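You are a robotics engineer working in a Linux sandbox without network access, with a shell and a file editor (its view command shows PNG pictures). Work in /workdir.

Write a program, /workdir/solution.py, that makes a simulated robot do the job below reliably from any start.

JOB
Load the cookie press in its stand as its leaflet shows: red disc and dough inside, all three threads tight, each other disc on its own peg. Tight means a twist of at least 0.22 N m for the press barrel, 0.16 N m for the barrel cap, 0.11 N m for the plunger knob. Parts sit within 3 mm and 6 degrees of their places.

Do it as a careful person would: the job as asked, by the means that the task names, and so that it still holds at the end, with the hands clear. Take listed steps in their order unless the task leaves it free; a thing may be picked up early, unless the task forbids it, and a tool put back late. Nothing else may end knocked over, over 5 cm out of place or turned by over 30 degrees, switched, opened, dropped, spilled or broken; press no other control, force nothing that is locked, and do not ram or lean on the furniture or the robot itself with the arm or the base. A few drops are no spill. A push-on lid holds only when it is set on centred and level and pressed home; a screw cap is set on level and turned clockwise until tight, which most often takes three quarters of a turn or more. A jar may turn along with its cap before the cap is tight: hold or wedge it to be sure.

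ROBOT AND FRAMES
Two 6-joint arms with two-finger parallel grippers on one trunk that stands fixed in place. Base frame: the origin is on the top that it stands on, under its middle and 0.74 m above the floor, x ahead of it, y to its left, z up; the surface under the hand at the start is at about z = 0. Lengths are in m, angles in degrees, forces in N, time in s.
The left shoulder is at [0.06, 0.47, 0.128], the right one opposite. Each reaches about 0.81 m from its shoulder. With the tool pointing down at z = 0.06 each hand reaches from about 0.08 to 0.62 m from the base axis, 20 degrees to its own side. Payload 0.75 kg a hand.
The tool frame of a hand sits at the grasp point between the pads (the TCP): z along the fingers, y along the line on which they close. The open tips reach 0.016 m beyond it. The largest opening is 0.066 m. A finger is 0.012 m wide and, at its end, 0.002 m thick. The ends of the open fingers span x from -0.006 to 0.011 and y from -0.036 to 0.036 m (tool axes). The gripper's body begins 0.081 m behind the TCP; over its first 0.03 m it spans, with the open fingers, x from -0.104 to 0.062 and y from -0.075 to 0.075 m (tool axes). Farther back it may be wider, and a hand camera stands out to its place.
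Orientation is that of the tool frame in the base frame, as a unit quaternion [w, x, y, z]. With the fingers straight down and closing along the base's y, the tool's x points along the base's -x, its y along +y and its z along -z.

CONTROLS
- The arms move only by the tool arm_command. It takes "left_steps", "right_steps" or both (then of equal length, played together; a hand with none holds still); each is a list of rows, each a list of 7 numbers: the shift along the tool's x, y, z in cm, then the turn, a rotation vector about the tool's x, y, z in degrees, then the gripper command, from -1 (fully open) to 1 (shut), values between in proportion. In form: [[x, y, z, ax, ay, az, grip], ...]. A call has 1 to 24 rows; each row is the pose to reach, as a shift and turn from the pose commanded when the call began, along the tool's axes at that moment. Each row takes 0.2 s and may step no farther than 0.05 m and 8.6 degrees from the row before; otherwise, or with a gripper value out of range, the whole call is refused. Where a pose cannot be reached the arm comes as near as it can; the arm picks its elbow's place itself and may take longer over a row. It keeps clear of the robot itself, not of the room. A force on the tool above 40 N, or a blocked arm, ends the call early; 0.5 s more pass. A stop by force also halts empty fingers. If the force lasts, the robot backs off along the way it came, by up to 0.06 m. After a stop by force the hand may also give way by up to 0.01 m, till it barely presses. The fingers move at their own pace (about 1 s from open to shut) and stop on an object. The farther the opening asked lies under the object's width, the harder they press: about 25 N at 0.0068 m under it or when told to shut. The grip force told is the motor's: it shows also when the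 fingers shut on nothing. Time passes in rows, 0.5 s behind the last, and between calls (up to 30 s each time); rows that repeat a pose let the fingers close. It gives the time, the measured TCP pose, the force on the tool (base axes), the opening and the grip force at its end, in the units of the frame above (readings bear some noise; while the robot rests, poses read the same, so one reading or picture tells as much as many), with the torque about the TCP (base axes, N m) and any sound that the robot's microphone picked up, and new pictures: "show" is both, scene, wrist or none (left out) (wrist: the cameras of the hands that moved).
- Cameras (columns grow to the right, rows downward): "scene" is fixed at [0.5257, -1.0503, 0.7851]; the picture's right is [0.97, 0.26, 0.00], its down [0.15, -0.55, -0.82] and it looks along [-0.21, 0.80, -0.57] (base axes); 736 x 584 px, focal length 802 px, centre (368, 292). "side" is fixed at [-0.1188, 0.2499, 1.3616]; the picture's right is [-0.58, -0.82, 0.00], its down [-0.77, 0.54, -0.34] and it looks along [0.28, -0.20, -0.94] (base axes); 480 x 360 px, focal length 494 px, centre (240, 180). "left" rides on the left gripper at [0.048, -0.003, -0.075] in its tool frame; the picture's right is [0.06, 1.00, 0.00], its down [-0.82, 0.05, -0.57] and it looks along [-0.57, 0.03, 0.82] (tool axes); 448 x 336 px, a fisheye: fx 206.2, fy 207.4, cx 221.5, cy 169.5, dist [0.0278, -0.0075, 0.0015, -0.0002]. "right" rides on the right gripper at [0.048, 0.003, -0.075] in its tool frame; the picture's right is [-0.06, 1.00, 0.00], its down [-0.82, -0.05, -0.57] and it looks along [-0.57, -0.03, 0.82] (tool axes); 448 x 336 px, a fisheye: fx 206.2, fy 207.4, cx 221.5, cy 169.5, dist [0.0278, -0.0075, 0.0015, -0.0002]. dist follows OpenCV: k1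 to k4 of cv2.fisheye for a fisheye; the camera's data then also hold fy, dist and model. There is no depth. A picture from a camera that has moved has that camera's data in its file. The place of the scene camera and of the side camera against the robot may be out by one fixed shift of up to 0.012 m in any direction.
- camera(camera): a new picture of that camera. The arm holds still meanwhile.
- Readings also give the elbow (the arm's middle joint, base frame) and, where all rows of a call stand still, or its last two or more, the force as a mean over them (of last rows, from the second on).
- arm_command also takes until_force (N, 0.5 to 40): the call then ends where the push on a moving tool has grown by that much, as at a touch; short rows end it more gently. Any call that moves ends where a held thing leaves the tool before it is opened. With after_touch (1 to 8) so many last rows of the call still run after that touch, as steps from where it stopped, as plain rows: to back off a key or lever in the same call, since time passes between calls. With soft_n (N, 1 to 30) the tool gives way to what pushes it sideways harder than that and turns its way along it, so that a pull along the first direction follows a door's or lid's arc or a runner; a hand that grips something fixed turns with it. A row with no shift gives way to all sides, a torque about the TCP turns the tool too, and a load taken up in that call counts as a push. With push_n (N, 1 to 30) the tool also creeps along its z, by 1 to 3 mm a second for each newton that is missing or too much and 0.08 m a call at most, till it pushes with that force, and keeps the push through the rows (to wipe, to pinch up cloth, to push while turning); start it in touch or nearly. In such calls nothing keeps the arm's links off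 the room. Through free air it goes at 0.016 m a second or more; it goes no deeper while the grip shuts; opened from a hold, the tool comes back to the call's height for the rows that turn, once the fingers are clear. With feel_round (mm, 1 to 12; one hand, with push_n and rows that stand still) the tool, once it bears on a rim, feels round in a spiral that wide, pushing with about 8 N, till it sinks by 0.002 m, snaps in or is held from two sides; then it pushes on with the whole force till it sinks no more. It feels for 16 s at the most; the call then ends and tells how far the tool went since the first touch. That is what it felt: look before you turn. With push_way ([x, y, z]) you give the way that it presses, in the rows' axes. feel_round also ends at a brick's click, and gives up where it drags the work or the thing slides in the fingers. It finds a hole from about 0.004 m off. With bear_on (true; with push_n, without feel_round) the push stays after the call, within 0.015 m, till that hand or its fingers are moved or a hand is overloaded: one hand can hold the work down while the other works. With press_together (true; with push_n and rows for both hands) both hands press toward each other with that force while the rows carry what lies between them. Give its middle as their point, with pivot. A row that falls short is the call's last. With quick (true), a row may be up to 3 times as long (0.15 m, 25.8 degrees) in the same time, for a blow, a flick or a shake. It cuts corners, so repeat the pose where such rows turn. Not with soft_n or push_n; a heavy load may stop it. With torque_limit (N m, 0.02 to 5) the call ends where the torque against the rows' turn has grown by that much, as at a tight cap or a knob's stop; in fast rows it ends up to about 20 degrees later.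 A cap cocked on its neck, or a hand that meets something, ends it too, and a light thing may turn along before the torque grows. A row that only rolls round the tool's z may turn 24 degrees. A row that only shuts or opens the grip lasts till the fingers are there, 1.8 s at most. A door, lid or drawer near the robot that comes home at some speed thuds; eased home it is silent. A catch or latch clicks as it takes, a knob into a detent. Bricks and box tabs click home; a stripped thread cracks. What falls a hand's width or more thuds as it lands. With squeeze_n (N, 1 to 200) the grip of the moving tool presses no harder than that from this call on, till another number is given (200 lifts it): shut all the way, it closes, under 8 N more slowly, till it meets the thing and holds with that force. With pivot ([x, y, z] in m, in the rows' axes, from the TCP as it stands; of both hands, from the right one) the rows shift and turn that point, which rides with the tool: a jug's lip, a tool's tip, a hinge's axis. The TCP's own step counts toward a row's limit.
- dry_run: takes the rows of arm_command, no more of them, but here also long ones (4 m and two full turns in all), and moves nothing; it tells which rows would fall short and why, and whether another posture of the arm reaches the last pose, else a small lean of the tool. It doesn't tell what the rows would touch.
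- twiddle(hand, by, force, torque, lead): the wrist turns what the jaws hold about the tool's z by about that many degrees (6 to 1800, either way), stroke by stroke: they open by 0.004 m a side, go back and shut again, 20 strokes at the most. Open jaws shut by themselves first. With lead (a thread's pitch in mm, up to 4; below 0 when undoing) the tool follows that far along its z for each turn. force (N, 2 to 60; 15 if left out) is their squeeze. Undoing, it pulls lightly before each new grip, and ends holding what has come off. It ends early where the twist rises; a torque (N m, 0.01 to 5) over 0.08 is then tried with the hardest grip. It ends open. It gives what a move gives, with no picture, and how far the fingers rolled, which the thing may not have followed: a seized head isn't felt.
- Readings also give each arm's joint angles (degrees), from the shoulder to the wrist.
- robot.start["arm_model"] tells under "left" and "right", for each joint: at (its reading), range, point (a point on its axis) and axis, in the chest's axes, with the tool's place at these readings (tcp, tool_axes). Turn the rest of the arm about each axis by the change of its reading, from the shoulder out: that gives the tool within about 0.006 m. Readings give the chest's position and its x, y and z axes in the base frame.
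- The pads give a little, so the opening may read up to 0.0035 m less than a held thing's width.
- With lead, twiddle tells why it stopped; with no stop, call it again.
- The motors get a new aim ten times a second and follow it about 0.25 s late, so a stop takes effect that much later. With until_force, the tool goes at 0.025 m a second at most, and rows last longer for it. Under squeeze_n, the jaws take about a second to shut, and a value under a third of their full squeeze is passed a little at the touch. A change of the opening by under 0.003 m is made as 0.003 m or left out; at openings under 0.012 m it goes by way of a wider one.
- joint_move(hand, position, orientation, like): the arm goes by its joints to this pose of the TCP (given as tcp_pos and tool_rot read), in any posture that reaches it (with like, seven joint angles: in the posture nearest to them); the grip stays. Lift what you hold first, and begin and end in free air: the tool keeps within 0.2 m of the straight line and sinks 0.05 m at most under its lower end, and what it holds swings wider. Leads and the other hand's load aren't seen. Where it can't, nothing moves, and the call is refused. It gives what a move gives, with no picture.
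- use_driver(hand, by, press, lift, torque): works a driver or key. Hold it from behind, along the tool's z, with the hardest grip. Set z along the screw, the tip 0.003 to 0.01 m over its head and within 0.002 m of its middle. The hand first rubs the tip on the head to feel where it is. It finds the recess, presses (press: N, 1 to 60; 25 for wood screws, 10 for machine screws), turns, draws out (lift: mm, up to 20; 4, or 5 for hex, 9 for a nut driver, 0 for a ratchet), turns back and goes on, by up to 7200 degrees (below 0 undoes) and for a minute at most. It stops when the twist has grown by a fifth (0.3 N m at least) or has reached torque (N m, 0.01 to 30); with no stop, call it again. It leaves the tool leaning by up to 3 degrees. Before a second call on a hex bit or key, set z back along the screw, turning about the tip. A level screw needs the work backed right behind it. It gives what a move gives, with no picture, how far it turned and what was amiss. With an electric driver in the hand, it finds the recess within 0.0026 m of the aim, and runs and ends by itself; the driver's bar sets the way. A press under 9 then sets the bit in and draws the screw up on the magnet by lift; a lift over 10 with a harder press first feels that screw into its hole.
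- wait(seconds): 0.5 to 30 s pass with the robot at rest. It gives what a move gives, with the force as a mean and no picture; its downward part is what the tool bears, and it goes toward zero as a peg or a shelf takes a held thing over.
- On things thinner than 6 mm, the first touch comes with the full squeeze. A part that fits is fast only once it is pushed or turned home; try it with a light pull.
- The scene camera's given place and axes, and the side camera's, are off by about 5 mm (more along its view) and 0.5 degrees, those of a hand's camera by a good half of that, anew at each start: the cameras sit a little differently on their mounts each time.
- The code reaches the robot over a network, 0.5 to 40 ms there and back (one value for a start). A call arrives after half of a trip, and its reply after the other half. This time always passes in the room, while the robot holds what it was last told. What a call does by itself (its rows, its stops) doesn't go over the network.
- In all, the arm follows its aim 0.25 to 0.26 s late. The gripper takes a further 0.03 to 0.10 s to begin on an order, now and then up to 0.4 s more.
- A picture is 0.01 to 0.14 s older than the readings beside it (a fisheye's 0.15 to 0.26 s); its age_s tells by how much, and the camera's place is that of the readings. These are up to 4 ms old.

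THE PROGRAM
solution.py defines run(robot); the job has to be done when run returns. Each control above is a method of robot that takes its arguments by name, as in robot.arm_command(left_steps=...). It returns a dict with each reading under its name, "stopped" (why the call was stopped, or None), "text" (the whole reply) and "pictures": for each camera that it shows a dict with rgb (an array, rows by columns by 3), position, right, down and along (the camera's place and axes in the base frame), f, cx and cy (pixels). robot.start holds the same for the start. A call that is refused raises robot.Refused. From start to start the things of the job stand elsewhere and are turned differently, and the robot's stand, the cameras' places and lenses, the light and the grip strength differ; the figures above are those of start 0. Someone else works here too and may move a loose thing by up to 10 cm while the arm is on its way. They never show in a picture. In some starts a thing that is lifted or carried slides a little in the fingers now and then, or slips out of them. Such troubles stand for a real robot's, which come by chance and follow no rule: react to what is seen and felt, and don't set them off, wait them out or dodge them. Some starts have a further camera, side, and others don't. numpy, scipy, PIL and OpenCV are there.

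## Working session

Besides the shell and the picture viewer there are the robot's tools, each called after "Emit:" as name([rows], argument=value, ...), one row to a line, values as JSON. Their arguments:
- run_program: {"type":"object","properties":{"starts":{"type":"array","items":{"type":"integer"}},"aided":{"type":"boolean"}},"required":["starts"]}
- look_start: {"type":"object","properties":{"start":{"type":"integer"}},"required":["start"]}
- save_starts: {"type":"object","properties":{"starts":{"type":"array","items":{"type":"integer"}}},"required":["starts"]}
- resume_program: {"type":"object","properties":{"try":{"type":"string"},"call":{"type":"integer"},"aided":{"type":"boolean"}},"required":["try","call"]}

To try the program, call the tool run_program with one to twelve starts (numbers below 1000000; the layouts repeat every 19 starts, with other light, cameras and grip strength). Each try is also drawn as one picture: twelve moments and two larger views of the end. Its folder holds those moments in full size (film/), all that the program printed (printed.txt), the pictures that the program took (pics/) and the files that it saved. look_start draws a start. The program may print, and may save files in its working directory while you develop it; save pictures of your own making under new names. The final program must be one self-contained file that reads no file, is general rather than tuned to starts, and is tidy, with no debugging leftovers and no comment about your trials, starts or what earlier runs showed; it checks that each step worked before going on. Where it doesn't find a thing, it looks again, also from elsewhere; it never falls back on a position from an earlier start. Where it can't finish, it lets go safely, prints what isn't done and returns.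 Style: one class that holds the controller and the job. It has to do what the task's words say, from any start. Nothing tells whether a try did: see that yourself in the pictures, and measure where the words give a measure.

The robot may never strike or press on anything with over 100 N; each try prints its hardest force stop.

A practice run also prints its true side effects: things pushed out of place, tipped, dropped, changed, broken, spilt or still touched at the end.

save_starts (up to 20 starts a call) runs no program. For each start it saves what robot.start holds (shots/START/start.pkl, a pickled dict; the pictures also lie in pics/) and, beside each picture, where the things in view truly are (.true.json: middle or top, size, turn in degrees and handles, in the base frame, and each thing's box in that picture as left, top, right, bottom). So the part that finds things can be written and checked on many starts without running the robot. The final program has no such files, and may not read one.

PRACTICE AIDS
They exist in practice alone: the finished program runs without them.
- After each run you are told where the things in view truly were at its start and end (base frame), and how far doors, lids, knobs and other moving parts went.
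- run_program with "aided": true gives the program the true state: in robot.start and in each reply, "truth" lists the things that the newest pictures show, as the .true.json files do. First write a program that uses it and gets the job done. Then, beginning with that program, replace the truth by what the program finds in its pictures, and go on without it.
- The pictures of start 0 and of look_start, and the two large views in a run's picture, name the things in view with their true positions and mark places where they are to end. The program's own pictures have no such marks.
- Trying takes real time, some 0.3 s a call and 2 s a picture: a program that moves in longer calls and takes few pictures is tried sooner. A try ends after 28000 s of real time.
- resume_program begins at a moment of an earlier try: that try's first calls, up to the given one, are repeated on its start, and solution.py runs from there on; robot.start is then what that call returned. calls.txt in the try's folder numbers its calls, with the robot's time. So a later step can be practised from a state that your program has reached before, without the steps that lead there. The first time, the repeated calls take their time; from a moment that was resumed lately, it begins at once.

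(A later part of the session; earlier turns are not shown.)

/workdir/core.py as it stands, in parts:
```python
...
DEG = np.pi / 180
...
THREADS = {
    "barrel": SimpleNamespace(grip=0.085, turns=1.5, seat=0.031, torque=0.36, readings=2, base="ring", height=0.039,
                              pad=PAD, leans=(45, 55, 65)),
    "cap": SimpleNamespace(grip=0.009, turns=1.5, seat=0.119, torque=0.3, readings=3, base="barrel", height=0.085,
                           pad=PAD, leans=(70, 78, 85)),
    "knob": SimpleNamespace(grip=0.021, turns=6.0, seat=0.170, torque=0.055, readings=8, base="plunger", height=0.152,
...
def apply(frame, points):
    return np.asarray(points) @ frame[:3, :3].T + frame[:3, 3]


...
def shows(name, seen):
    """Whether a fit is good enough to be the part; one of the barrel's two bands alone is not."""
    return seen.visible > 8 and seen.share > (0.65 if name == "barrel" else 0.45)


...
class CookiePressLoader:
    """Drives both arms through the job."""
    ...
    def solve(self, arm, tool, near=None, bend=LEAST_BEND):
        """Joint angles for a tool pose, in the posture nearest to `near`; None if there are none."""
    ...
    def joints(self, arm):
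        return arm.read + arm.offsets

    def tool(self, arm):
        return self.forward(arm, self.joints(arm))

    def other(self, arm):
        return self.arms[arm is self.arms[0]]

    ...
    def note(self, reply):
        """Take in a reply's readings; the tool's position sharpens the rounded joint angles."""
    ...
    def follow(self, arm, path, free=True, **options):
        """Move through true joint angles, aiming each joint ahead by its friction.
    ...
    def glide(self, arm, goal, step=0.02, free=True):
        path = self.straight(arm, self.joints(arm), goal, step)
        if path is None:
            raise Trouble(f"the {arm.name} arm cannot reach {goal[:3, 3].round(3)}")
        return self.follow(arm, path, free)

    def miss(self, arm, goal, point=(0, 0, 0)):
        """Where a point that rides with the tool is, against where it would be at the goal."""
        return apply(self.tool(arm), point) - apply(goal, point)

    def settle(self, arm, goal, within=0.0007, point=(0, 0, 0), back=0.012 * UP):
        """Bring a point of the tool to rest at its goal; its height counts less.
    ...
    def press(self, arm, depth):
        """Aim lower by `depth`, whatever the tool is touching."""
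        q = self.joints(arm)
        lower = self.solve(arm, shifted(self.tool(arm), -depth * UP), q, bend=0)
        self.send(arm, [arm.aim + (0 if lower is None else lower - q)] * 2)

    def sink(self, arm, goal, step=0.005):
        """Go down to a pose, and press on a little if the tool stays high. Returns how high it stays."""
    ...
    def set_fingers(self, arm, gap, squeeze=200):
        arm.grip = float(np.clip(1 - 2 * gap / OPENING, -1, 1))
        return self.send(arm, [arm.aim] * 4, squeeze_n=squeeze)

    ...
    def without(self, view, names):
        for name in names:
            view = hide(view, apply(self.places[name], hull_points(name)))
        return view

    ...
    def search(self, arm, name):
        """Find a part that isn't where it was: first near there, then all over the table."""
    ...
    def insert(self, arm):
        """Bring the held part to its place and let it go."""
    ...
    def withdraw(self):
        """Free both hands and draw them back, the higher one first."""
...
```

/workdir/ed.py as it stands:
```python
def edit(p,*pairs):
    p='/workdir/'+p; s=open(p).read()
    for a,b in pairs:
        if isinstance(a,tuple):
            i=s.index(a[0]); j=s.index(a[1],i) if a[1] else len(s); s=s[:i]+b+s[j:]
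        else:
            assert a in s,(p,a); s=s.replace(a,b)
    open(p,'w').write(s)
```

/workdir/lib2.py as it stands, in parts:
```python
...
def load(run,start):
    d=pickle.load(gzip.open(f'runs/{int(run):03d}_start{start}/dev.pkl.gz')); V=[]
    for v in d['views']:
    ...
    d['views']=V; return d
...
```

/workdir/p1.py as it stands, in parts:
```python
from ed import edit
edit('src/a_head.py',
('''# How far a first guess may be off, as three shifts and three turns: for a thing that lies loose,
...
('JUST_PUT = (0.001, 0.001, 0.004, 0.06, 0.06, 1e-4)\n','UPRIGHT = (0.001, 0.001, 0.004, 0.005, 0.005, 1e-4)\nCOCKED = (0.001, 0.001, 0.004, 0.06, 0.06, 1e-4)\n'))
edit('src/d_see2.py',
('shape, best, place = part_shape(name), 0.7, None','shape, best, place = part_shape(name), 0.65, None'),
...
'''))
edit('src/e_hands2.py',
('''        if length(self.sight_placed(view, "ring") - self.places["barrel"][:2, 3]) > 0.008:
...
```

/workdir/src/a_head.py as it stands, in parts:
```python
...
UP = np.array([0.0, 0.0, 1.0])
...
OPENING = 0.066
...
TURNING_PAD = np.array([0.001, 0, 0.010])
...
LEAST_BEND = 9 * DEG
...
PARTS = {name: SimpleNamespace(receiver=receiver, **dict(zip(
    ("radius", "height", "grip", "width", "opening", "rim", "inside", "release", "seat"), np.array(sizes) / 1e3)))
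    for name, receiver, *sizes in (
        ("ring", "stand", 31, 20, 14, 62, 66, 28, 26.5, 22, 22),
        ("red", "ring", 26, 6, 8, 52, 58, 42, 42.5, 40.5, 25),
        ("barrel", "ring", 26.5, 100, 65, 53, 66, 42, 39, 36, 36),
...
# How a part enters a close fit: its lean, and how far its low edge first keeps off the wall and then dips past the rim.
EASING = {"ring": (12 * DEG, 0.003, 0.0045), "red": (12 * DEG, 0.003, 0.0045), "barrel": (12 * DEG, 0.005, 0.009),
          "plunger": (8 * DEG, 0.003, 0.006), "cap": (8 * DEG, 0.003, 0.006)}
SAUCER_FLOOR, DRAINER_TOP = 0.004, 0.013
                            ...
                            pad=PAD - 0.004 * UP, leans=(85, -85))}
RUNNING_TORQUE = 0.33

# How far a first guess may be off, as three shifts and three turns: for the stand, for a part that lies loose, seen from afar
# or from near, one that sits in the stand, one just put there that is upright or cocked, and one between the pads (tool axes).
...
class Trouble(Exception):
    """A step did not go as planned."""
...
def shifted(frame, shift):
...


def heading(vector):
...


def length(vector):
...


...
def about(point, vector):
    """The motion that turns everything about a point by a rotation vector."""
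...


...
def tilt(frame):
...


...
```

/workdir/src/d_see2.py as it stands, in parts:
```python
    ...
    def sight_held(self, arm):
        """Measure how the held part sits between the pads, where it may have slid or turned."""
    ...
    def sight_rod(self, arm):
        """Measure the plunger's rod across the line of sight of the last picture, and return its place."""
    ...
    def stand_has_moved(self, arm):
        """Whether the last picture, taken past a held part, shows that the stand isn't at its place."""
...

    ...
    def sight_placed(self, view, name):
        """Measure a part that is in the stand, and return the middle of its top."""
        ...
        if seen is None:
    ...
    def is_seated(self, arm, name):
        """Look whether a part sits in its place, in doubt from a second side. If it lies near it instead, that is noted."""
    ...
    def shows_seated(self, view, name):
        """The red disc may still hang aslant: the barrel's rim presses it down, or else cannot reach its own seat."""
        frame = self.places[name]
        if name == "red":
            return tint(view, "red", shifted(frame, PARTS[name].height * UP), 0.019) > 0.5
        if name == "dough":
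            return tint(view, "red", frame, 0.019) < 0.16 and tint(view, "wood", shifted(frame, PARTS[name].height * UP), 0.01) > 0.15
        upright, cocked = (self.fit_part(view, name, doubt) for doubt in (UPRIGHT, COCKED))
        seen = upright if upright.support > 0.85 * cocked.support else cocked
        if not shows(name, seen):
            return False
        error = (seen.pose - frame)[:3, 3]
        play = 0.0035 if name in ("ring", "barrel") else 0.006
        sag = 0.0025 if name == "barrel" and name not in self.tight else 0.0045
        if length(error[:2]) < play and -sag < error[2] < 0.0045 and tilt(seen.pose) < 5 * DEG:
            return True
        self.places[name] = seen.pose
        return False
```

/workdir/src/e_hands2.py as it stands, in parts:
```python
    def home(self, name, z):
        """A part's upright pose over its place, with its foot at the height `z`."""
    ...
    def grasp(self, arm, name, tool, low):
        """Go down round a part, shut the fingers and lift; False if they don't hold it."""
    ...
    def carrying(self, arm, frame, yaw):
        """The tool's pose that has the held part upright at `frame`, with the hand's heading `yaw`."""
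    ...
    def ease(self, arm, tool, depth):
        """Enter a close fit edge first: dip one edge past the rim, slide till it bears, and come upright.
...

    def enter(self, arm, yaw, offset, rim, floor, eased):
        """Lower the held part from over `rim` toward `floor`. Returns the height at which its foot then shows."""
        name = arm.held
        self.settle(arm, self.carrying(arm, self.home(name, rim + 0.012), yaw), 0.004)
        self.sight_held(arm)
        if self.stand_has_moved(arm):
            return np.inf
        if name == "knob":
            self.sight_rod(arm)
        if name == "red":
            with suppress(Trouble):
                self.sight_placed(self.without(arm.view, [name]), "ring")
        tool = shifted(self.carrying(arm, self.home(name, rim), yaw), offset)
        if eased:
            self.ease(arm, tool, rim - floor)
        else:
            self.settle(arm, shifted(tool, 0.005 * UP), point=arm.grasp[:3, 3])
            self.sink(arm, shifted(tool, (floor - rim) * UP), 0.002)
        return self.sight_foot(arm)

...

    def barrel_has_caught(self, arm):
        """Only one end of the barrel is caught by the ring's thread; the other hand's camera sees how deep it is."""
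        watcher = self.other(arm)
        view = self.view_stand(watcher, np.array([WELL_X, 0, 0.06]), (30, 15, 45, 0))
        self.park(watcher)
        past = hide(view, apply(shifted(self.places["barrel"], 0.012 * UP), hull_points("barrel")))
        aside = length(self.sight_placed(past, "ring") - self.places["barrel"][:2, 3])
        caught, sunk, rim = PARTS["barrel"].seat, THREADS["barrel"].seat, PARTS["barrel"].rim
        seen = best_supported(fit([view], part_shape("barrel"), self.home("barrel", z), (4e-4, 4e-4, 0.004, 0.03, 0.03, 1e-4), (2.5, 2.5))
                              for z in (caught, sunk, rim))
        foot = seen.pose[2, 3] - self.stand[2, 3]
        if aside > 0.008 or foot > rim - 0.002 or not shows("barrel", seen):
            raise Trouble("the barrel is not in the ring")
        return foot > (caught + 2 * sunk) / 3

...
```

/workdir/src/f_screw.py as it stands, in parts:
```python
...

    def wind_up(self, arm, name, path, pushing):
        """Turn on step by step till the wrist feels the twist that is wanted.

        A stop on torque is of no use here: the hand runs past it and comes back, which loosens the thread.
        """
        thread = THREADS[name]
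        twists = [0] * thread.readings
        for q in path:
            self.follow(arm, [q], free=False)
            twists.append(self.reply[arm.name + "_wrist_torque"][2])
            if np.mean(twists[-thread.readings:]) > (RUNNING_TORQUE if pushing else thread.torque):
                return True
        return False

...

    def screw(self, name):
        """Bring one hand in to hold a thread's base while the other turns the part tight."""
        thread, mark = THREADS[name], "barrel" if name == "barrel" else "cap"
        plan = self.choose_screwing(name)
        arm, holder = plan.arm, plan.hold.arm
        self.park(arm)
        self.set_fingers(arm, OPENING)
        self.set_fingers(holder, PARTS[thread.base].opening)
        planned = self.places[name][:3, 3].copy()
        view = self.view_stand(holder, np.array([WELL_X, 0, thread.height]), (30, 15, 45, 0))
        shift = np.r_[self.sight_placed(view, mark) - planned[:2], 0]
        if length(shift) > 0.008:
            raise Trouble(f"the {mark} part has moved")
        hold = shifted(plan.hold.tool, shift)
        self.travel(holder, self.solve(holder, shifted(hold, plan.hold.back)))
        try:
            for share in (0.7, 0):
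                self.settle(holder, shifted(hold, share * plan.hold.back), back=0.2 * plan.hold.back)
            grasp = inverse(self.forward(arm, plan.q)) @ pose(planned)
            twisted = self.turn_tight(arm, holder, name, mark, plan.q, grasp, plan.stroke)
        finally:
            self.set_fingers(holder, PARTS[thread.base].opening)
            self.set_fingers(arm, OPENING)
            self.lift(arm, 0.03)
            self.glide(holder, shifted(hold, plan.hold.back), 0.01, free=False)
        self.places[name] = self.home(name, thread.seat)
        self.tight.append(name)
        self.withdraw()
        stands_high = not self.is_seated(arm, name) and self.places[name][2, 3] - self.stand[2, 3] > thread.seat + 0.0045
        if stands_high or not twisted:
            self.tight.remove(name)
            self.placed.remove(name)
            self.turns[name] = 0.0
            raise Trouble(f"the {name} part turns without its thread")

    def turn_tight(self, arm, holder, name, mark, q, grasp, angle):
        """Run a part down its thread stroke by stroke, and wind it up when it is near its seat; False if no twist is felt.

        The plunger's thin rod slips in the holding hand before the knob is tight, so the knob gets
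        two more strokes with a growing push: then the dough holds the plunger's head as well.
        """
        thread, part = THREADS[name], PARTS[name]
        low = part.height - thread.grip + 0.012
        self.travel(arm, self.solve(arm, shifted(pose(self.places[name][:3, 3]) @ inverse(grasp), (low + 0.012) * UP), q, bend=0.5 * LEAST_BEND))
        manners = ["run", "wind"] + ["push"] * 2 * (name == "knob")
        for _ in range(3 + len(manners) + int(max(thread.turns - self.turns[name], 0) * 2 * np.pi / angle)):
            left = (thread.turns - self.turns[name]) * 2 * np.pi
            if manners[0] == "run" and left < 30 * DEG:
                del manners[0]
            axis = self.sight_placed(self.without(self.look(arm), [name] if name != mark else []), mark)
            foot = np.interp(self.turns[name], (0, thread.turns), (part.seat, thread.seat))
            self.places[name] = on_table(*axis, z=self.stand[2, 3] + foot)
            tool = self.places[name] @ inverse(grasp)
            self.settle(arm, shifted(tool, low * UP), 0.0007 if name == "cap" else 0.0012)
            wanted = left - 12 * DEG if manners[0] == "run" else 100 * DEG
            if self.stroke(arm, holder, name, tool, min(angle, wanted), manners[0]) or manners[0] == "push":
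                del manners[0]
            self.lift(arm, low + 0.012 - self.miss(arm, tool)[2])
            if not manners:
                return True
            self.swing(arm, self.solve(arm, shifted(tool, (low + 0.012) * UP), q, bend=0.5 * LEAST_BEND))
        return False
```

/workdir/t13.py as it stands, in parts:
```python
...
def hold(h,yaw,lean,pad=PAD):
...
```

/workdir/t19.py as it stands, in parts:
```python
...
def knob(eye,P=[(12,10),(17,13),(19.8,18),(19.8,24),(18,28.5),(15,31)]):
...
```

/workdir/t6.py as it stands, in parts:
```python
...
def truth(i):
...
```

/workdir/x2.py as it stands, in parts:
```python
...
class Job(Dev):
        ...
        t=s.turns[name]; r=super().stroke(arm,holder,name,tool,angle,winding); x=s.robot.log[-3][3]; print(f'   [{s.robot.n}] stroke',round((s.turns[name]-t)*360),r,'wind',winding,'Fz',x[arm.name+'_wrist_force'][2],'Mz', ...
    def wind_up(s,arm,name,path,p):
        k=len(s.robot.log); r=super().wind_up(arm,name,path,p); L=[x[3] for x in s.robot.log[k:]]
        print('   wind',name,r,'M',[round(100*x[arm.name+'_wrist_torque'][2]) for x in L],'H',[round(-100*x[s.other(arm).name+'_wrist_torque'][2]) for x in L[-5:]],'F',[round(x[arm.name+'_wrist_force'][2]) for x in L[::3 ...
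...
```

```bash
cd /workdir && cat > t74.py <<'EOF'
from lib2 import *
import re
for start in range(57,65):
    d=load(74,start); c=CookiePressLoader.__new__(CookiePressLoader); c.arms=d['arms']
    for x in c.arms: x.held=None
    L=open(f'runs/074_start{start}/log.txt').read()
    m=re.search(r'checkpoint knob call (\d+)',L); a0=int(m.group(1)); a1=int(re.search(r'checkpoint knob_tight call (\d+)',L).group(1))
    p=re.search(r'plan screw knob.*',L).group(0); print(start,p)
    h=c.arms[0] if 'right' in p else c.arms[1]; zs=[]
    for n,name,k,o in d['log']:
        if a0<=n<=a1 and h.name+'_joint angles' in o:
            c.note(o); T=c.tool(h); P=apply(T,THREADS['knob'].pad)
            if start==58 and n<802: print(n,name[:5],[x for x in k if 'steps' in x or x=='hand'],(P*1e3).round(1),'x-up',T[2,0].round(2),'F',o[h.name+'_wrist_force'],(c.joints(h)/DEG).round(1))
            if h.gap<.013: zs.append(round(P[2]*1e3))
    print('  pad z while shut',zs[:40:3],zs[-1], 'x-up',T[2,0].round(2))
EOF
python3 t74.py
```

```text
57 plan screw knob 2.14 right lean 0 stroke 320 holder [-62.  25. 109.  34. -44. 156.] lean 85
  pad z while shut [152, 153, 152, 152, 152, 152, 152, 152, 152, 153, 152, 152, 152, 152] 153 x-up -0.01
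58 plan screw knob 3.5 right lean 12 stroke 170 holder [-41.  61.  37. -84.  94.  99.] lean 85
774 joint ['hand'] [275.4 411.4 266.7] x-up -0.01 F [0.9, 0.0, 1.0] [-15.1 -24.8 105.7  -0.2  98.3  -0.7]
775 arm_c ['right_steps'] [275.4 411.4 266.7] x-up -0.01 F [0.2, -0.3, -0.7] [-15.1 -24.8 105.7  -0.2  98.3  -0.7]
776 arm_c ['left_steps'] [275.5 411.5 266.7] x-up -0.01 F [-0.5, 0.2, -0.5] [-15.  -24.8 105.7  -0.2  98.3  -0.7]
777 joint ['hand'] [334.8 -21.4 222.9] x-up -0.5 F [-0.7, 2.8, -0.9] [-60.8  21.1  65.8   0.   62.9   0.3]
778 wait [] [335.8 -21.8 223.3] x-up -0.51 F [-2.0, 3.2, -1.1] [-60.8  21.1  65.8   0.1  62.7   0.3]
780 arm_c ['left_steps'] [336.8 -19.8 292.5] x-up -0.51 F [-1.4, 4.2, -3.1] [-60.6  24.2  47.4   0.1  78.    0.4]
781 joint ['hand'] [343.7 -40.3 253.3] x-up -0.66 F [-3.8, 4.4, -2.5] [-47.6  40.1  33.7 -41.9  89.9  47.9]
782 joint ['hand'] [362.4 -30.8 263.5] x-up -0.88 F [-4.2, 3.0, -1.3] [-41.   48.5  25.8 -62.7  96.2  71.3]
783 joint ['hand'] [390.7   0.1 283.5] x-up -0.94 F [-0.1, -0.2, 0.1] [-34.5  56.   20.  -83.8 101.9  95.4]
784 arm_c ['left_steps'] [402.2 -16.6 162.9] x-up -1.0 F [-1.1, 0.8, 0.6] [-35.1  64.8  28.5 -84.5 100.   94.6]
785 arm_c ['left_steps'] [389.1 -26.2 151.1] x-up -1.0 F [5.3, -3.3, -0.8] [-36.6  63.2  34.1 -84.1  98.3  96.9]
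786 arm_c ['left_steps'] [389.  -25.  156.5] x-up -1.0 F [5.9, -3.3, -1.9] [-36.5  62.   35.1 -83.6  98.1  97.5]
787 arm_c ['left_steps'] [389.5 -25.4 159.8] x-up -1.0 F [5.0, -3.3, -1.7] [-36.5  62.   34.4 -83.7  98.1  97.4]
788 arm_c ['left_steps'] [389.9 -26.4 163.8] x-up -1.0 F [2.8, -2.8, 0.5] [-36.6  62.1  33.7 -84.2  98.1  97.1]
789 arm_c ['left_steps'] [389.1 -27.  161.2] x-up -1.0 F [2.3, -0.6, 0.1] [-36.7  62.6  32.9 -83.8  98.3  96.8]
790 arm_c ['left_steps'] [359.2 -56.1 143.8] x-up -1.0 F [3.8, -3.1, -1.2] [-40.7  61.3  39.2 -84.3  93.7 100. ]
791 arm_c ['left_steps'] [359.5 -56.  149.1] x-up -1.0 F [4.7, -3.8, -0.7] [-40.7  60.9  38.7 -84.1  93.8  99.6]
792 arm_c ['left_steps'] [358.7 -56.6 151.6] x-up -1.0 F [3.3, -3.5, -0.9] [-40.8  60.9  38.3 -84.2  93.9  99.3]
793 arm_c ['left_steps'] [359.  -54.5 153.7] x-up -1.0 F [4.4, -3.9, -1.0] [-40.6  60.1  39.7 -84.5  93.9 100.1]
794 arm_c ['left_steps'] [359.4 -55.6 156.8] x-up -1.0 F [2.5, -1.7, -0.9] [-40.6  60.2  38.5 -84.   93.9  99.3]
795 arm_c ['left_steps'] [358.7 -56.6 158.6] x-up -1.0 F [0.0, -0.5, -0.1] [-40.8  60.2  38.5 -84.5  93.8  99.6]
796 joint ['hand'] [358.7 -56.7 158.7] x-up -1.0 F [0.0, 0.1, -0.1] [-40.8  60.2  38.5 -84.5  93.8  99.6]
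797 wait [] [358.8 -56.8 158.7] x-up -1.0 F [-0.3, 0.2, 0.0] [-40.8  60.2  38.4 -84.5  93.8  99.6]
799 arm_c ['right_steps'] [358.8 -57.  158.8] x-up -1.0 F [0.6, 0.1, -0.2] [-40.8  60.2  38.5 -84.5  93.7  99.6]
800 arm_c ['right_steps'] [358.8 -57.  158.9] x-up -1.0 F [-0.5, -0.8, 0.0] [-40.8  60.2  38.4 -84.5  93.7  99.6]
801 arm_c ['right_steps'] [358.8 -57.1 158.9] x-up -1.0 F [0.2, 0.0, 0.5] [-40.8  60.2  38.4 -84.5  93.7  99.6]
  pad z while shut [159, 160, 160, 157, 159, 158, 159, 157, 154, 153, 152, 152, 152, 151] 150 x-up -0.0
59 plan screw knob 2.19 left lean 0 stroke 320 holder [ 72.  27. 106.  34. -43. 155.] lean 85
  pad z while shut [152, 152, 152, 152, 152, 152, 152, 152, 152, 152, 152, 152, 152, 152] 152 x-up -0.0
60 plan screw knob 2.12 left lean 0 stroke 150 holder [ 64.  20. 116.   0. -41.   0.] lean 85
  pad z while shut [150, 148, 149, 149, 149, 148, 150, 149, 149, 149, 148, 148, 148, 147] 145 x-up -0.0
61 plan screw knob 2.14 left lean 0 stroke 320 holder [ 72.  29. 102.  35. -41. 154.] lean 85
  pad z while shut [155, 154, 154, 154, 154, 154, 154, 154, 154, 154, 154, 154, 154, 154] 154 x-up -0.0
62 plan screw knob 3.68 left lean 12 stroke 120 holder [ 54.  17. 122. -33. -48.  21.] lean 85
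  pad z while shut [152, 151, 150, 150, 150, 149, 150, 149, 150, 149, 150, 149, 150, 150] 145 x-up -0.01
63 plan screw knob 2.13 right lean 0 stroke 150 holder [-70.  23. 110.   0. -38.   0.] lean 85
  pad z while shut [153, 149, 150, 149, 149, 148, 149, 148, 150, 150, 149, 148, 148, 147] 146 x-up -0.01
64 plan screw knob 5.69 left lean 35 stroke 120 holder [ 36.  42.  75. -81. -62.  62.] lean 85
  pad z while shut [153, 150, 150, 149, 149, 148, 149, 148, 148, 149, 149, 147, 147, 147] 146 x-up 0.01
```

```bash
cd /workdir && python3 - <<'EOF'
import re,glob
for f in sorted(glob.glob('runs/074_*/log.txt')):
    L=open(f).read().split('\n'); out=[]
    for i,l in enumerate(L):
        m=re.search(r'checkpoint (\w+)_tight',l)
        if m:
            s=[x for x in L[i-6:i] if 'seated?' in x]
            j=max(k for k in range(i) if 'plan screw' in L[k])
            st=[int(re.search(r'stroke (-?\d+)',x).group(1)) for x in L[j+1:i] if '] stroke' in x]
            print(f[9:16],m.group(1),[re.sub(r'.*seated\? \w+ ','',x) for x in s],st,sum(st))
EOF
grep -h "wind knob\|wind cap\|wind barrel" runs/074_start5[79]/log.txt runs/074_start6[0-4]/log.txt | cut -c1-220
```

```text
start57 barrel ['True 1.00/69[-0.8  0.7  0.2]t0.1 1.00/69[-0.6  0.6  0.1]t0.3'] [100, 100, 99, 99, 100, 30, 17] 545
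start57 cap ['True 0.91/92[-0.2  1.1 -0.1]t0.0 0.91/92[-0.2  1.1 -0.1]t0.3'] [320, 208, 28] 556
start57 knob ['True 0.95/57[-0.1  0.8  0.3]t0.1 0.95/56[-0.1  0.4  0.3]t1.3'] [320, 320, 320, 320, 320, 320, 229, 18, 98, 98] 2363
start58 barrel ['True 1.00/67[-0.8  0.1  0.4]t0.2 1.00/67[-0.5  0.1 -0.1]t0.4'] [90, 90, 90, 89, 90, 79, 16] 544
start58 cap ['True 0.89/92[0.6 1.1 0.1]t0.2 0.90/91[0.7 1.1 0.1]t0.8'] [320, 206, 13] 539
start58 knob ['False 0.94/57[-3.6  1.4  4.7]t0.1 0.95/59[-3.2  0.8  4.8]t2.1', 'True 0.96/57[-2.9  1.9  3.7]t0.1 0.97/58[-2.6  1.4  3.6]t2.1'] [170, 170, 170, 170, 23, 9, 100, 100] 912
start59 barrel ['True 1.00/67[-1.7  0.8  0.1]t0.3 1.00/67[-1.4  0.6  0.3]t0.5'] [100, 100, 100, 100, 100, 29, 17] 546
start59 cap ['True 0.91/92[ 0.4 -0.7 -0.3]t0.1 0.90/92[ 0.4 -0.7 -0.4]t0.3'] [320, 207, 13] 540
start59 knob ['True 0.98/57[-2.9 -0.6  0.2]t0.1 0.98/57[-2.7 -0.4  0.2]t0.9'] [320, 320, 320, 320, 320, 320, 227, 30, 99, 99] 2375
start60 barrel ['True 0.99/68[-0.9  0.1  0.1]t0.2 0.99/68[-0.5  0.  -0.5]t0.5'] [80, 80, 80, 80, 80, 80, 48, 17] 545
start60 cap ['True 0.91/91[ 1.  -0.1 -0.2]t0.1 0.90/91[ 1.  -0.2 -0.3]t0.3'] [320, 207, 14] 541
start60 knob ['True 0.99/59[-0.4 -1.5  0.6]t0.1 0.99/60[-0.4 -1.1  0.7]t1.1'] [150, 150, 150, 150, 150, 150, 150, 150, 150, 150, 150, 150, 150, 150, 47, 10, 99, 99] 2355
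start61 barrel ['True 1.00/68[-1.9  0.7  0.1]t0.2 1.00/68[-1.7  0.5  0.2]t0.4'] [100, 100, 100, 99, 100, 29, 17] 545
start61 cap ['True 0.92/92[ 1.5 -1.2 -0.9]t0.0 0.92/92[ 1.5 -1.3 -1. ]t0.3'] [320, 207, 13] 540
start61 knob ['True 0.95/58[-2.  -0.3 -0.9]t0.1 0.95/57[-2.   0.  -0.9]t1.1'] [320, 320, 320, 320, 320, 320, 228, 30, 98, 99] 2375
start62 barrel ['True 0.97/70[0.2 0.8 0.6]t0.1 0.99/70[0.2 0.5 1.3]t0.4'] [90, 90, 90, 90, 90, 78, 17] 545
start62 cap ['True 0.93/92[ 0.7 -0.8 -0.4]t0.0 0.93/92[ 0.8 -0.8 -0.5]t0.2'] [320, 208, 31] 559
start62 knob ['True 0.92/59[-1.1  1.   0.7]t0.0 0.93/58[-1.1  0.8  0.7]t0.4'] [120, 120, 120, 120, 120, 120, 119, 120, 120, 120, 120, 120, 120, 120, 120, 120, 120, 110, 38, 100, 100] 2387
start63 barrel ['True 0.99/69[-0.9  0.4 -0.3]t0.1 0.99/69[-0.8  0.4 -0.7]t0.2'] [91, 90, 90, 90, 90, 76, 21] 548
start63 cap ['True 0.90/92[ 1.9 -0.6 -1.4]t0.1 0.90/91[ 2.  -0.3 -1.7]t1.0'] [320, 207, 13] 540
start63 knob ['True 0.96/57[-3.   1.4 -0.1]t0.1 0.95/58[-2.8  0.9 -0. ]t1.9'] [150, 150, 150, 150, 150, 150, 150, 150, 150, 150, 150, 150, 150, 150, 49, 14, 99, 99] 2361
start64 barrel ['True 1.00/68[-0.2  1.3 -0.3]t0.2 1.00/69[-0.   0.8 -1.7]t0.7'] [89, 89, 89, 90, 89, 81, 25] 552
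start64 cap ['True 0.89/92[ 0.9 -1.3 -0.7]t0.1 0.89/92[ 0.9 -1.3 -0.7]t0.3'] [120, 120, 120, 120, 48, 29] 557
start64 knob ['True 0.93/59[-0.5 -0.1 -0. ]t0.1 0.92/59[-0.7  0.1 -0.1]t1.2'] [120, 120, 120, 120, 120, 120, 120, 120, 120, 120, 120, 120, 120, 120, 120, 120, 120, 112, 27, 99, 99] 2377
   wind barrel True M [5, 9, 14, 34, 46] H [3, 4, 14, 34, 46] F [1, 5]
   wind cap True M [12, 7, 18, 22, 23, 28, 33, 44] H [19, 21, 25, 28, 43] F [8, 6, 6]
   wind knob True M [7, 10, 13, 11, 13] H [2, 4, 11, 13, 12] F [10, 7]
   wind knob False M [14, 1, 4, 7, 6, 0, 9, 9, 13, 14, 6, 9, 11, 2, 13, 12, 9, 9, 6, 10, 9, 13, 8, 3, 13, 35] H [5, 9, 5, 10, 32] F [12, 11, 15, 15, 17, 20, 19, 21, 21]
   wind knob False M [12, 14, 13, 9, 7, 11, 15, 18, 7, 16, 8, 14, 9, 10, 11, 8, 5, 9, 8, 8, 9, 8, 29, 36, 43, 31] H [1, 18, 33, 37, 27] F [6, 13, 14, 15, 17, 19, 20, 22, 25]
   wind barrel True M [0, 7, 5, 25, 50] H [-2, -2, -8, 20, 39] F [3, 3]
   wind cap True M [26, 24, 30, 38] H [21, 22, 26, 33] F [5, 7]
   wind knob True M [1, 2, 2, 3, 9, 9, 10, 15] H [3, 1, 5, 4, 9] F [14, 9, 12]
   wind knob False M [2, 2, 0, 4, 7, 10, 7, 6, 12, 14, 12, 12, 7, 12, 17, 8, 7, 10, 13, 11, 12, 16, 10, 15, 17, 18] H [10, 9, 11, 5, 16] F [7, 14, 14, 15, 18, 20, 17, 18, 18]
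   wind knob False M [7, 11, 11, 12, 10, 17, 15, 13, 7, 9, 15, 8, 9, 9, 11, 19, 6, 10, 19, 15, 7, 13, 12, 17, 11, 18] H [10, 11, 13, 12, 13] F [5, 15, 15, 17, 17, 16, 19, 20, 20]
   wind barrel True M [6, 6, 4, 24, 61] H [8, 6, -1, 19, 44] F [1, 1]
   wind cap True M [25, 26, 31, 33] H [19, 23, 29, 29] F [6, 8]
   wind knob True M [14, 21, 21] H [11, 18, 21] F [2]
   wind knob False M [19, 24, 24, 27, 24, 22, 25, 26, 22, 17, 21, 22, 14, 16, 19, 18, 25, 16, 11, 15, 19, 18, 17, 13, 22, 21] H [10, 13, 10, 19, 15] F [4, 7, 12, 10, 11, 16, 15, 15, 16]
   wind knob False M [20, 25, 17, 28, 28, 20, 20, 22, 24, 20, 20, 14, 20, 23, 17, 11, 12, 18, 21, 15, 16, 16, 18, 21, 12, 14] H [17, 19, 16, 13, 12] F [7, 14, 12, 14, 16, 16, 18, 20, 22]
   wind barrel True M [7, 8, 17, 42, 56] H [-7, 2, 15, 43, 53] F [1, 1]
   wind cap True M [28, 28, 31, 35] H [25, 31, 32, 31] F [12, 10]
   wind knob True M [6, -1, 2, 1, 2, 7, 10, 18] H [4, 5, 9, 11, 13] F [5, 6, 6]
   wind knob False M [16, 12, 11, 15, 6, 13, 6, 10, 5, 8, 11, 7, 6, 2, 7, 9, 13, 6, 5, 8, 7, 12, 17, 28, 13, 28] H [10, 6, 19, 9, 23] F [9, 15, 17, 19, 17, 18, 20, 18, 23]
   wind knob False M [6, 1, 5, 0, 6, 8, 12, 14, 5, 7, 8, 10, 5, 7, 7, 7, 3, 5, 6, 13, 21, 16, 13, 17, 17, 21] H [12, 10, 13, 10, 24] F [8, 14, 16, 16, 20, 17, 19, 21, 26]
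   wind barrel True M [7, 6, 13, 29, 57] H [1, 6, 6, 22, 49] F [2, 2]
   wind cap True M [8, 8, 14, 17, 23, 29, 28, 31, 51] H [21, 24, 30, 26, 43] F [5, 7, 2]
   wind knob True M [2, 3, 3, 5, 3, 5, 8, 4, 10, 9] H [1, 2, 5, 9, 5] F [3, 3, 3, 2]
   wind knob False M [14, 14, 6, 12, 6, 9, 13, 8, 3, 9, 8, 4, 10, 16, 6, 9, 7, 2, 16, 6, 6, 9, 6, 10, 11, 11] H [5, 2, 7, 1, 5] F [4, 4, 4, 14, 16, 16, 14, 10, 9]
   wind knob False M [12, 8, 12, 7, 12, 12, 7, 10, 12, 5, 8, 10, 8, 13, 10, 10, 17, 8, 9, 12, 7, 9, 6, 9, 6, 13] H [5, 4, 8, 13, 7] F [4, 10, 12, 13, 14, 13, 10, 13, 9]
   wind barrel True M [9, 7, 8, 21, 44, 40] H [8, 4, 18, 37, 38] F [3, 3]
   wind cap True M [24, 32, 31, 32] H [24, 30, 32, 31] F [6, 7]
   wind knob True M [9, 6, 13, 16] H [3, 8, 12, 13] F [3, 0]
   wind knob False M [19, 24, 24, 19, 23, 21, 7, 23, 20, 21, 17, 17, 19, 25, 18, 14, 16, 15, 17, 19, 17, 16, 16, 21, 15, 15] H [6, 17, 16, 13, 8] F [6, 6, 9, 13, 15, 13, 16, 18, 17]
   wind knob False M [19, 35, 29, 19, 20, 25, 26, 17, 18, 16, 20, 20, 11, 13, 18, 17, 18, 15, 14, 17, 14, 11, 9, 10, 6, 15] H [15, 14, 14, 2, 11] F [10, 14, 18, 19, 18, 23, 19, 21, 24]
   wind barrel True M [2, 4, 4, 29, 41, 31, 43] H [10, 29, 38, 33, 41] F [1, 0, 9]
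   wind cap True M [11, 15, 18, 27, 28, 29, 30, 46] H [20, 24, 32, 20, 31] F [3, 2, 2]
   wind knob True M [3, 5, 7, 5, 9, 8, 9] H [8, 8, 4, 7, 10] F [3, 1, 2]
   wind knob False M [0, 4, 9, 12, 14, 7, 12, 5, 11, 11, 9, 9, 8, 5, 5, 7, 3, 9, 10, 14, 12, 8, 12, 15, 9, 13] H [8, 7, 7, 6, 7] F [3, 4, 6, 5, 13, 13, 6, 10, 9]
   wind knob False M [16, 15, 9, 11, 11, 12, 11, 10, 10, 10, 14, 7, 6, 8, 8, 3, 4, 4, 4, 10, 4, 7, 9, 6, 9, 8] H [5, 7, 2, 3, 2] F [3, 3, 4, 12, 12, 12, 9, 10, 9]
```

```bash
cd /workdir && cat > t75.py <<'EOF'
import re,glob,sys
for f in sorted(glob.glob(f'runs/{sys.argv[1]}_*/log.txt')):
    L=open(f).read().split('\n')
    for name,base in(('barrel','ring'),('cap','barrel'),('knob','plunger')):
        try: i=max(k for k,l in enumerate(L) if f'checkpoint {name} ' in l)
        except ValueError: continue
        y=lambda l,n:int(re.search(n+r' \[[^\]]*\] z\d+ t\d+ y(-?\d+)',l).group(1))
        k0,p0=y(L[i-1],name),y(L[i-1],base); tot=0; out=[]
        for l in L[i+1:]:
            if 'checkpoint' in l: break
            if '] stroke' in l:
                s=int(re.search(r'stroke (-?\d+)',l).group(1)); k,p=y(l,name),y(l,base)
                dk=(k0-k+20)%360-20; dp=(p0-p+20)%360-20; tot+=dk-dp; k0,p0=k,p; out.append(f'{tot}({dp})')
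        print(f[9:16],name,' '.join(out[-5:]))
EOF
python3 t75.py 074; ls *.md notes* 2>/dev/null
```

```text
start57 barrel 300(0) 400(-1) 499(0) 529(0) 544(4)
start57 cap 320(0) 527(1) 555(2)
start57 knob 1904(2) 2133(0) 2146(6) 2160(84) 2160(99)
start58 barrel 270(0) 360(0) 450(0) 529(0) 543(5)
start58 cap 320(1) 526(1) 539(1)
start58 knob 675(6) 696(2) 705(2) 799(7) 893(4)
start59 barrel 299(0) 399(0) 498(0) 527(0) 543(3)
start59 cap 321(0) 528(1) 540(2)
start59 knob 1918(0) 2140(6) 2148(23) 2160(84) 2160(98)
start60 barrel 320(0) 400(0) 480(0) 527(0) 544(2)
start60 cap 320(0) 527(1) 541(1)
start60 knob 2098(1) 2144(1) 2155(1) 2159(95) 2160(99)
start61 barrel 299(0) 400(0) 499(0) 528(1) 543(3)
start61 cap 319(0) 526(2) 540(1)
start61 knob 1903(1) 2132(-1) 2147(16) 2160(88) 2159(97)
start62 barrel 270(0) 360(0) 450(0) 527(1) 550(-2)
start62 cap 319(0) 527(0) 558(4)
start62 knob 1997(0) 2106(1) 2141(4) 2160(76) 2159(99)
start63 barrel 271(0) 360(1) 449(1) 525(0) 543(6)
start63 cap 320(0) 526(1) 539(2)
start63 knob 2084(1) 2134(0) 2148(1) 2160(86) 2159(100)
start64 barrel 267(0) 356(2) 446(0) 527(0) 540(4)
start64 cap 239(1) 359(-1) 478(1) 527(0) 555(2)
start64 knob 2001(2) 2111(2) 2138(0) 2154(84) 2154(96)
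```

```bash
cd /workdir && cat > t76.py <<'EOF'
from lib2 import *
import re
for run,starts in((74,range(57,65)),(67,(10,12,13,15)),(68,(14,17,18,32)),(69,(18,35))):
  for start in starts:
    d=load(run,start); c=CookiePressLoader.__new__(CookiePressLoader); c.arms=d['arms']
    for x in c.arms: x.held=None
    L=open(f'runs/{run:03d}_start{start}/log.txt').read()
    try: a0=int(re.search(r'checkpoint knob call (\d+)',L).group(1)); a1=int(re.search(r'checkpoint knob_tight call (\d+)',L).group(1))
    except AttributeError: continue
    p=re.search(r'plan screw knob.*',L).group(0)
    h=c.arms[0] if 'right' in p else c.arms[1]; a=c.other(h); R=[]
    for n,name,k,o in d['log']:
        if a0<=n<=a1 and h.name+'_joint angles' in o:
            c.note(o)
            if h.gap<.013 and a.gap<.045: R.append((o[a.name+'_wrist_torque'][2],-o[h.name+'_wrist_torque'][2],o[a.name+'_wrist_force'][2],o[h.name+'_wrist_force'][2],h.gap*1e3,o[h.name+'_gripper_force'],a.gap*1e3,c.tool(a)[2,3]*1e3,c.tool(h)[2,3]*1e3,c.tool(h)[2,0]))
    R=np.array(R)
    print(start,'early',np.median(R[-26:-20],0).round(2),'late',np.median(R[-12:-1],0).round(2))
EOF
python3 t76.py; for r in 067 068 069; do python3 t75.py $r | grep knob; done; python3 - <<'EOF'
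import sys; sys.path.insert(0,'/workdir')
import os; os.chdir('/workdir')
from lib2 import *
d=load(74,64); print(d['views'][-1].truth['plunger knob']); print(d['views'][-1].truth['barrel cap'])
EOF
```

```text
57 early [  0.12   0.13  11.6    0.5    9.    32.9   38.4  199.32 149.28   1.  ] late [  0.09   0.09  21.7    2.1    8.6   33.1   38.4  193.98 149.24   1.  ]
58 early [  0.04   0.03   3.95   0.1   10.7   32.95  38.2  203.43 158.29  -1.  ] late [  0.01   0.05  11.6    0.     8.8   33.1   38.2  193.66 155.3   -0.99]
59 early [  0.11   0.11  13.6    1.7    9.2   23.    38.9  200.95 148.49   1.  ] late [  0.12   0.11  18.     2.2    8.9   22.8   38.9  195.73 148.57   1.  ]
60 early [  0.22   0.2   10.85   0.1    8.4   33.1   38.   198.45 149.57  -0.99] late [  0.16   0.16  18.7    0.2    8.4   32.9   38.   196.39 149.33  -0.99]
61 early [  0.06   0.03  14.45   1.05   9.6   32.85  38.4  198.04 149.69   1.  ] late [  0.13   0.09  19.4    0.4    8.5   32.9   38.4  192.99 150.14   1.  ]
62 early [  0.12   0.06   4.65   0.5    8.5   30.05  38.5  198.47 151.71  -1.  ] late [  0.09   0.05  13.8   -0.1    8.1   30.3   38.5  192.54 149.84  -0.99]
63 early [  0.22   0.18  13.5    0.7    8.    32.95  38.4  201.03 150.67  -1.  ] late [  0.14   0.14  21.8    2.2    7.8   33.    38.4  197.46 150.54  -0.99]
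64 early [  0.12   0.1    3.35  -0.2    8.    32.3   38.3  199.76 151.52  -1.  ] late [  0.06   0.07  10.     0.4    7.8   32.    38.3  196.34 150.76  -1.  ]
10 early nan late nan
12 early [  0.14   0.1   12.1   -0.1    7.7   33.05  38.1  197.56 148.55  -0.99] late [  0.15   0.07  21.     0.3    7.7   33.    38.1  194.24 148.49  -0.99]
15 early [  0.17   0.13   8.8   -0.4    8.1   32.85  38.2  198.13 150.33  -0.99] late [  0.14   0.12  17.6    0.1    8.    33.1   38.2  194.55 149.4   -0.99]
14 early [  0.13   0.12   7.65  -0.3    8.1   33.    38.4  199.1  148.95  -0.99] late [  0.13   0.09  17.2    0.1    7.7   33.    38.4  196.45 148.56  -0.99]
17 early [  0.25   0.24  10.5    0.35   8.6   33.2   38.5  200.7  148.14  -0.99] late [  0.2    0.2   19.9    0.4    8.3   33.1   38.5  198.55 148.03  -0.99]
32 early [  0.18   0.12  12.95   0.1    8.    32.85  38.2  196.78 148.68  -0.99] late [  0.12   0.08  22.6    0.1    7.8   33.1   38.2  193.28 148.95  -0.99]
18 early [  0.17   0.16  12.05  -0.15   8.8   27.    38.1  198.09 149.04  -0.99] late [  0.12   0.08  22.1    0.4    8.8   27.    38.4  194.59 148.94  -0.99]
35 early [  0.1    0.07  11.7   -0.05   8.4   24.15  38.1  196.95 149.27  -0.99] late [  0.11   0.05  19.6    0.1    8.1   24.    38.1  190.24 149.39  -0.99]
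start10 knob 2038(0) 2144(2) 2153(10) 2160(91) 2160(99)
start12 knob 2040(0) 2149(1) 2155(5) 2160(94) 2160(100)
start15 knob 2036(1) 2145(1) 2153(3) 2159(94) 2160(97)
start14 knob 2029(1) 2138(1) 2148(6) 2161(81) 2160(99)
start17 knob 2033(0) 2142(0) 2155(2) 2159(91) 2160(99)
start32 knob 2034(0) 2144(1) 2153(2) 2159(93) 2160(99)
start18 knob 2071(0) 2136(3) 2149(6) 2161(86) 2160(100)
start35 knob 2035(1) 2141(1) 2151(5) 2161(89) 2160(96)
{'name': 'plunger knob', 'centre': [0.444, 0.027, 0.185], 'size': [0.04, 0.04, 0.031], 'yaw': 52.0, 'tilt': 0, 'foot_top_z': [0.169, 0.2]}
{'name': 'barrel cap', 'centre': [0.443, 0.027, 0.128], 'size': [0.062, 0.062, 0.017], 'yaw': -137.0, 'tilt': 0, 'foot_top_z': [0.119, 0.136]}
numpy/_core/fromnumeric.py:3860: RuntimeWarning: Mean of empty slice.
  return _methods._mean(a, axis=axis, dtype=dtype,
numpy/_core/_methods.py:144: RuntimeWarning: invalid value encountered in scalar divide
  ret = ret.dtype.type(ret / rcount)
```

```bash
cd /workdir && cat > /tmp/e2.py <<'EOF'
import sys; sys.path.insert(0,'/workdir')
from ed import edit
edit('src/a_head.py',
 ('("red", "ring", 26, 6, 8, 52, 58, 42, 42.5, 40.5, 25)','("red", "ring", 26, 6, 9, 52, 58, 42, 44, 44, 25)'),
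 ('("ring", "stand", 31, 20, 14, 62, 66, 28, 26.5, 22, 22)','("ring", "stand", 31, 20, 14, 62, 66, 28, 25.5, 22, 22)'),
 ('''EASING = {"ring": (12 * DEG, 0.003, 0.0045), "red": (12 * DEG, 0.003, 0.0045), "barrel": (12 * DEG, 0.005, 0.009),
''','''EASING = {"ring": (12 * DEG, 0.003, 0.0045), "barrel": (12 * DEG, 0.005, 0.009),
'''),
 ('RUNNING_TORQUE = 0.33\n','RUNNING_TORQUE = 0.33\nKNOB_PUSH = 20\n'))
edit('src/e_hands2.py',
 (('    def enter(self','    def barrel_has_caught'),'''    def centre_disc(self, arm, yaw):
        """Bring the red disc into the middle of the ring's mouth by eye; False if it stays aside.

        The fingers don't fit into the ring beside it, so it has to sink the rest of the way without touching the rim.
        """
        for attempt in range(6):
            with suppress(Trouble):
                self.sight_placed(self.without(arm.view, ["red"]), "ring")
            if attempt and length((self.places["red"] - self.places["ring"])[:2, 3]) < 0.0007 + 0.0001 * attempt:
                return True
            tool = self.carrying(arm, self.home("red", PARTS["red"].rim - 0.002), yaw)
            self.settle(arm, shifted(tool, 0.006 * UP), 0.0005, point=arm.grasp[:3, 3])
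            self.glide(arm, tool, 0.002, free=False)
            self.sight_held(arm)
        return False

    def enter(self, arm, yaw, offset, rim, floor, eased):
        """Lower the held part from over `rim` toward `floor`. Returns the height at which its foot then shows."""
        name = arm.held
        self.settle(arm, self.carrying(arm, self.home(name, rim + 0.012), yaw), 0.004)
        self.sight_held(arm)
        if self.stand_has_moved(arm):
            return np.inf
        if name == "red":
            return self.foot(name) if self.centre_disc(arm, yaw) else np.inf
        if name == "knob":
            self.sight_rod(arm)
        tool = shifted(self.carrying(arm, self.home(name, rim), yaw), offset)
        if eased:
            self.ease(arm, tool, rim - floor)
        else:
            self.settle(arm, shifted(tool, 0.005 * UP), point=arm.grasp[:3, 3])
            self.sink(arm, shifted(tool, (floor - rim) * UP), 0.002)
        self.sight_held(arm)
        return self.foot(name)

    def foot(self, name):
        """The height of a part's foot over the table under the stand."""
        return self.places[name][2, 3] - self.stand[2, 3]

'''))
edit('src/d_see2.py',
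 ('''        sag = 0.0025 if name == "barrel" and name not in self.tight else 0.0045
        if length(error[:2]) < play and -sag < error[2] < 0.0045 and tilt(seen.pose) < 5 * DEG:
''','''        lowest = -0.0025 if name == "barrel" and name not in self.tight else -0.0045
        highest = 0.0025 if name in self.tight else 0.0045
        if length(error[:2]) < play and lowest < error[2] < highest and tilt(seen.pose) < 5 * DEG:
'''))
edit('src/f_screw.py',
 (('    def wind_up(self','    def screw(self'),'''    def screwed(self, arm, name, tool, angle, near, push=0.0):
        """The posture that has followed a part's thread from `tool` by `angle` and aims lower by `push`, or None."""
        thread = THREADS[name]
        depth = (PARTS[name].seat - thread.seat) / thread.turns * angle / (2 * np.pi) + 0.002 + push
        goal = shifted(about(apply(tool, (0, 0, TURNING_PAD[2])), -angle * UP) @ tool, -depth * UP)
        q = self.solve(arm, goal, near, bend=0.5 * LEAST_BEND)
        return q if q is not None and np.abs(q - near).max() < 25 * DEG else None

    def run_down(self, arm, name, tool, angle):
        """Turn briskly. Returns whether a twist stopped the hand."""
        path = [self.joints(arm)]
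        for turned in np.linspace(0, angle, 2 + int(angle / (7 * DEG)))[1:]:
            if (q := self.screwed(arm, name, tool, turned, path[-1])) is None:
                break
            path.append(q)
        return "torque" in (self.follow(arm, path[1:], free=False, torque_limit=RUNNING_TORQUE) or "")

    def wind_up(self, arm, name, tool, angle, pushing):
        """Turn on step by step. Returns whether the wrist has felt the twist that is wanted.

        A stop on torque is of no use here: the hand runs past it and comes back, which loosens the thread.
        """
        thread = THREADS[name]
        twists, push = [0] * thread.readings, 0.0
        for turned in np.linspace(0, angle, 2 + int(angle / (4 * DEG)))[1:]:
            if pushing and self.reply[arm.name + "_wrist_force"][2] < KNOB_PUSH:
                push += 0.0013
            if (q := self.screwed(arm, name, tool, turned, self.joints(arm), push)) is None:
                break
            self.follow(arm, [q], free=False)
            twists.append(self.reply[arm.name + "_wrist_torque"][2])
            if not pushing and np.mean(twists[-thread.readings:]) > thread.torque:
                return True
        if pushing:
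            self.press(arm, -0.8 * push)
        return False

    def stroke(self, arm, holder, name, tool, angle, manner):
        """Grip a part and turn it clockwise: "run" it down briskly, "wind" it up, or "push" on it while winding.

        Returns whether the twist ended the stroke.
        """
        base = THREADS[name].base
        if self.sink(arm, tool) > 0.004:
            raise Trouble(f"the fingers do not get round the {name} part")
        self.set_fingers(arm, 0)
        before = self.tool(arm)
        self.press(arm, 0.002)
        self.set_fingers(holder, 0)
        for hand, part in ((arm, name), (holder, base)):
            if abs(hand.gap - PARTS[part].width + 0.001) > 0.004:
                raise Trouble(f"the {hand.name} hand does not hold the {part} part")
        if manner == "run":
            ended = self.run_down(arm, name, before, angle)
        else:
            ended = self.wind_up(arm, name, before, angle, manner == "push")
        turned = (heading(before[:3, 1]) - heading(self.tool(arm)[:3, 1]) + 10 * DEG) % (2 * np.pi) - 10 * DEG
        self.turns[name] += turned / (2 * np.pi)
        self.set_fingers(holder, PARTS[base].opening)
        self.set_fingers(arm, OPENING)
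        return ended

    def reach_in(self, holder, tool, back):
        """Bring the holding hand in from the side. A level move says little of the joints' friction, so its height is set last."""
        for share in (0.7, 0):
            goal = shifted(tool, share * back)
            self.settle(holder, goal, back=0.2 * back)
            for _ in range(6):
                if abs(high := self.miss(holder, goal)[2]) > 0.0025:
                    self.press(holder, np.clip(high, -0.004, 0.004))

'''),
 ('''            for share in (0.7, 0):
                self.settle(holder, shifted(hold, share * plan.hold.back), back=0.2 * plan.hold.back)
''','''            self.reach_in(holder, hold, plan.hold.back)
'''),
 (('        self.places[name] = self.home(name, thread.seat)\n','    def turn_tight'),'''        self.places[name] = self.home(name, thread.seat)
        self.tight.append(name)
        self.withdraw()
        self.check_thread(arm, name, twisted)

    def check_thread(self, arm, name, twisted):
        """Look how far a part has gone down its thread: it may need more turns, or not have caught at all."""
        thread = THREADS[name]
        travel = PARTS[name].seat - thread.seat
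        high = 0.0 if self.is_seated(arm, name) else self.foot(name) - thread.seat
        if twisted and high < 0.0025:
            return
        self.tight.remove(name)
        if 0.0025 <= high < travel - 0.0015:
            self.turns[name] = thread.turns * (1 - high / travel)
            raise Trouble(f"the {name} part is not yet down")
        self.placed.remove(name)
        self.turns[name] = 0.0
        raise Trouble(f"the {name} part turns without its thread")

'''),
 ('''        manners = ["run", "wind"] + ["push"] * 2 * (name == "knob")
''','''        manners = ["run"] * 3 + ["wind"] + ["push"] * 2 * (name == "knob")
'''),
 ('''            if manners[0] == "run" and left < 30 * DEG:
                del manners[0]
''','''            if left < 30 * DEG:
                manners = [manner for manner in manners if manner != "run"]
'''),
 ('''        The plunger's thin rod slips''','''        A twist that comes early may be a passing touch, so it is tried twice more. The plunger's thin rod slips'''),
 )
edit('x2.py',('''    def wind_up(s,arm,name,path,p):
        k=len(s.robot.log); r=super().wind_up(arm,name,path,p)''','''    def wind_up(s,arm,name,*p):
        k=len(s.robot.log); r=super().wind_up(arm,name,*p)'''))
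EOF
python3 /tmp/e2.py && grep -n -A6 "def turn_tight" src/f_screw.py
```

```text
167:    def turn_tight(self, arm, holder, name, mark, q, grasp, angle):
168-        """Run a part down its thread stroke by stroke, and wind it up when it is near its seat; False if no twist is felt.
169-
170-        A twist that comes early may be a passing touch, so it is tried twice more. The plunger's thin rod slips in the holding hand before the knob is tight, so the knob gets
171-        two more strokes with a growing push: then the dough holds the plunger's head as well.
172-        """
173-        thread, part = THREADS[name], PARTS[name]
```

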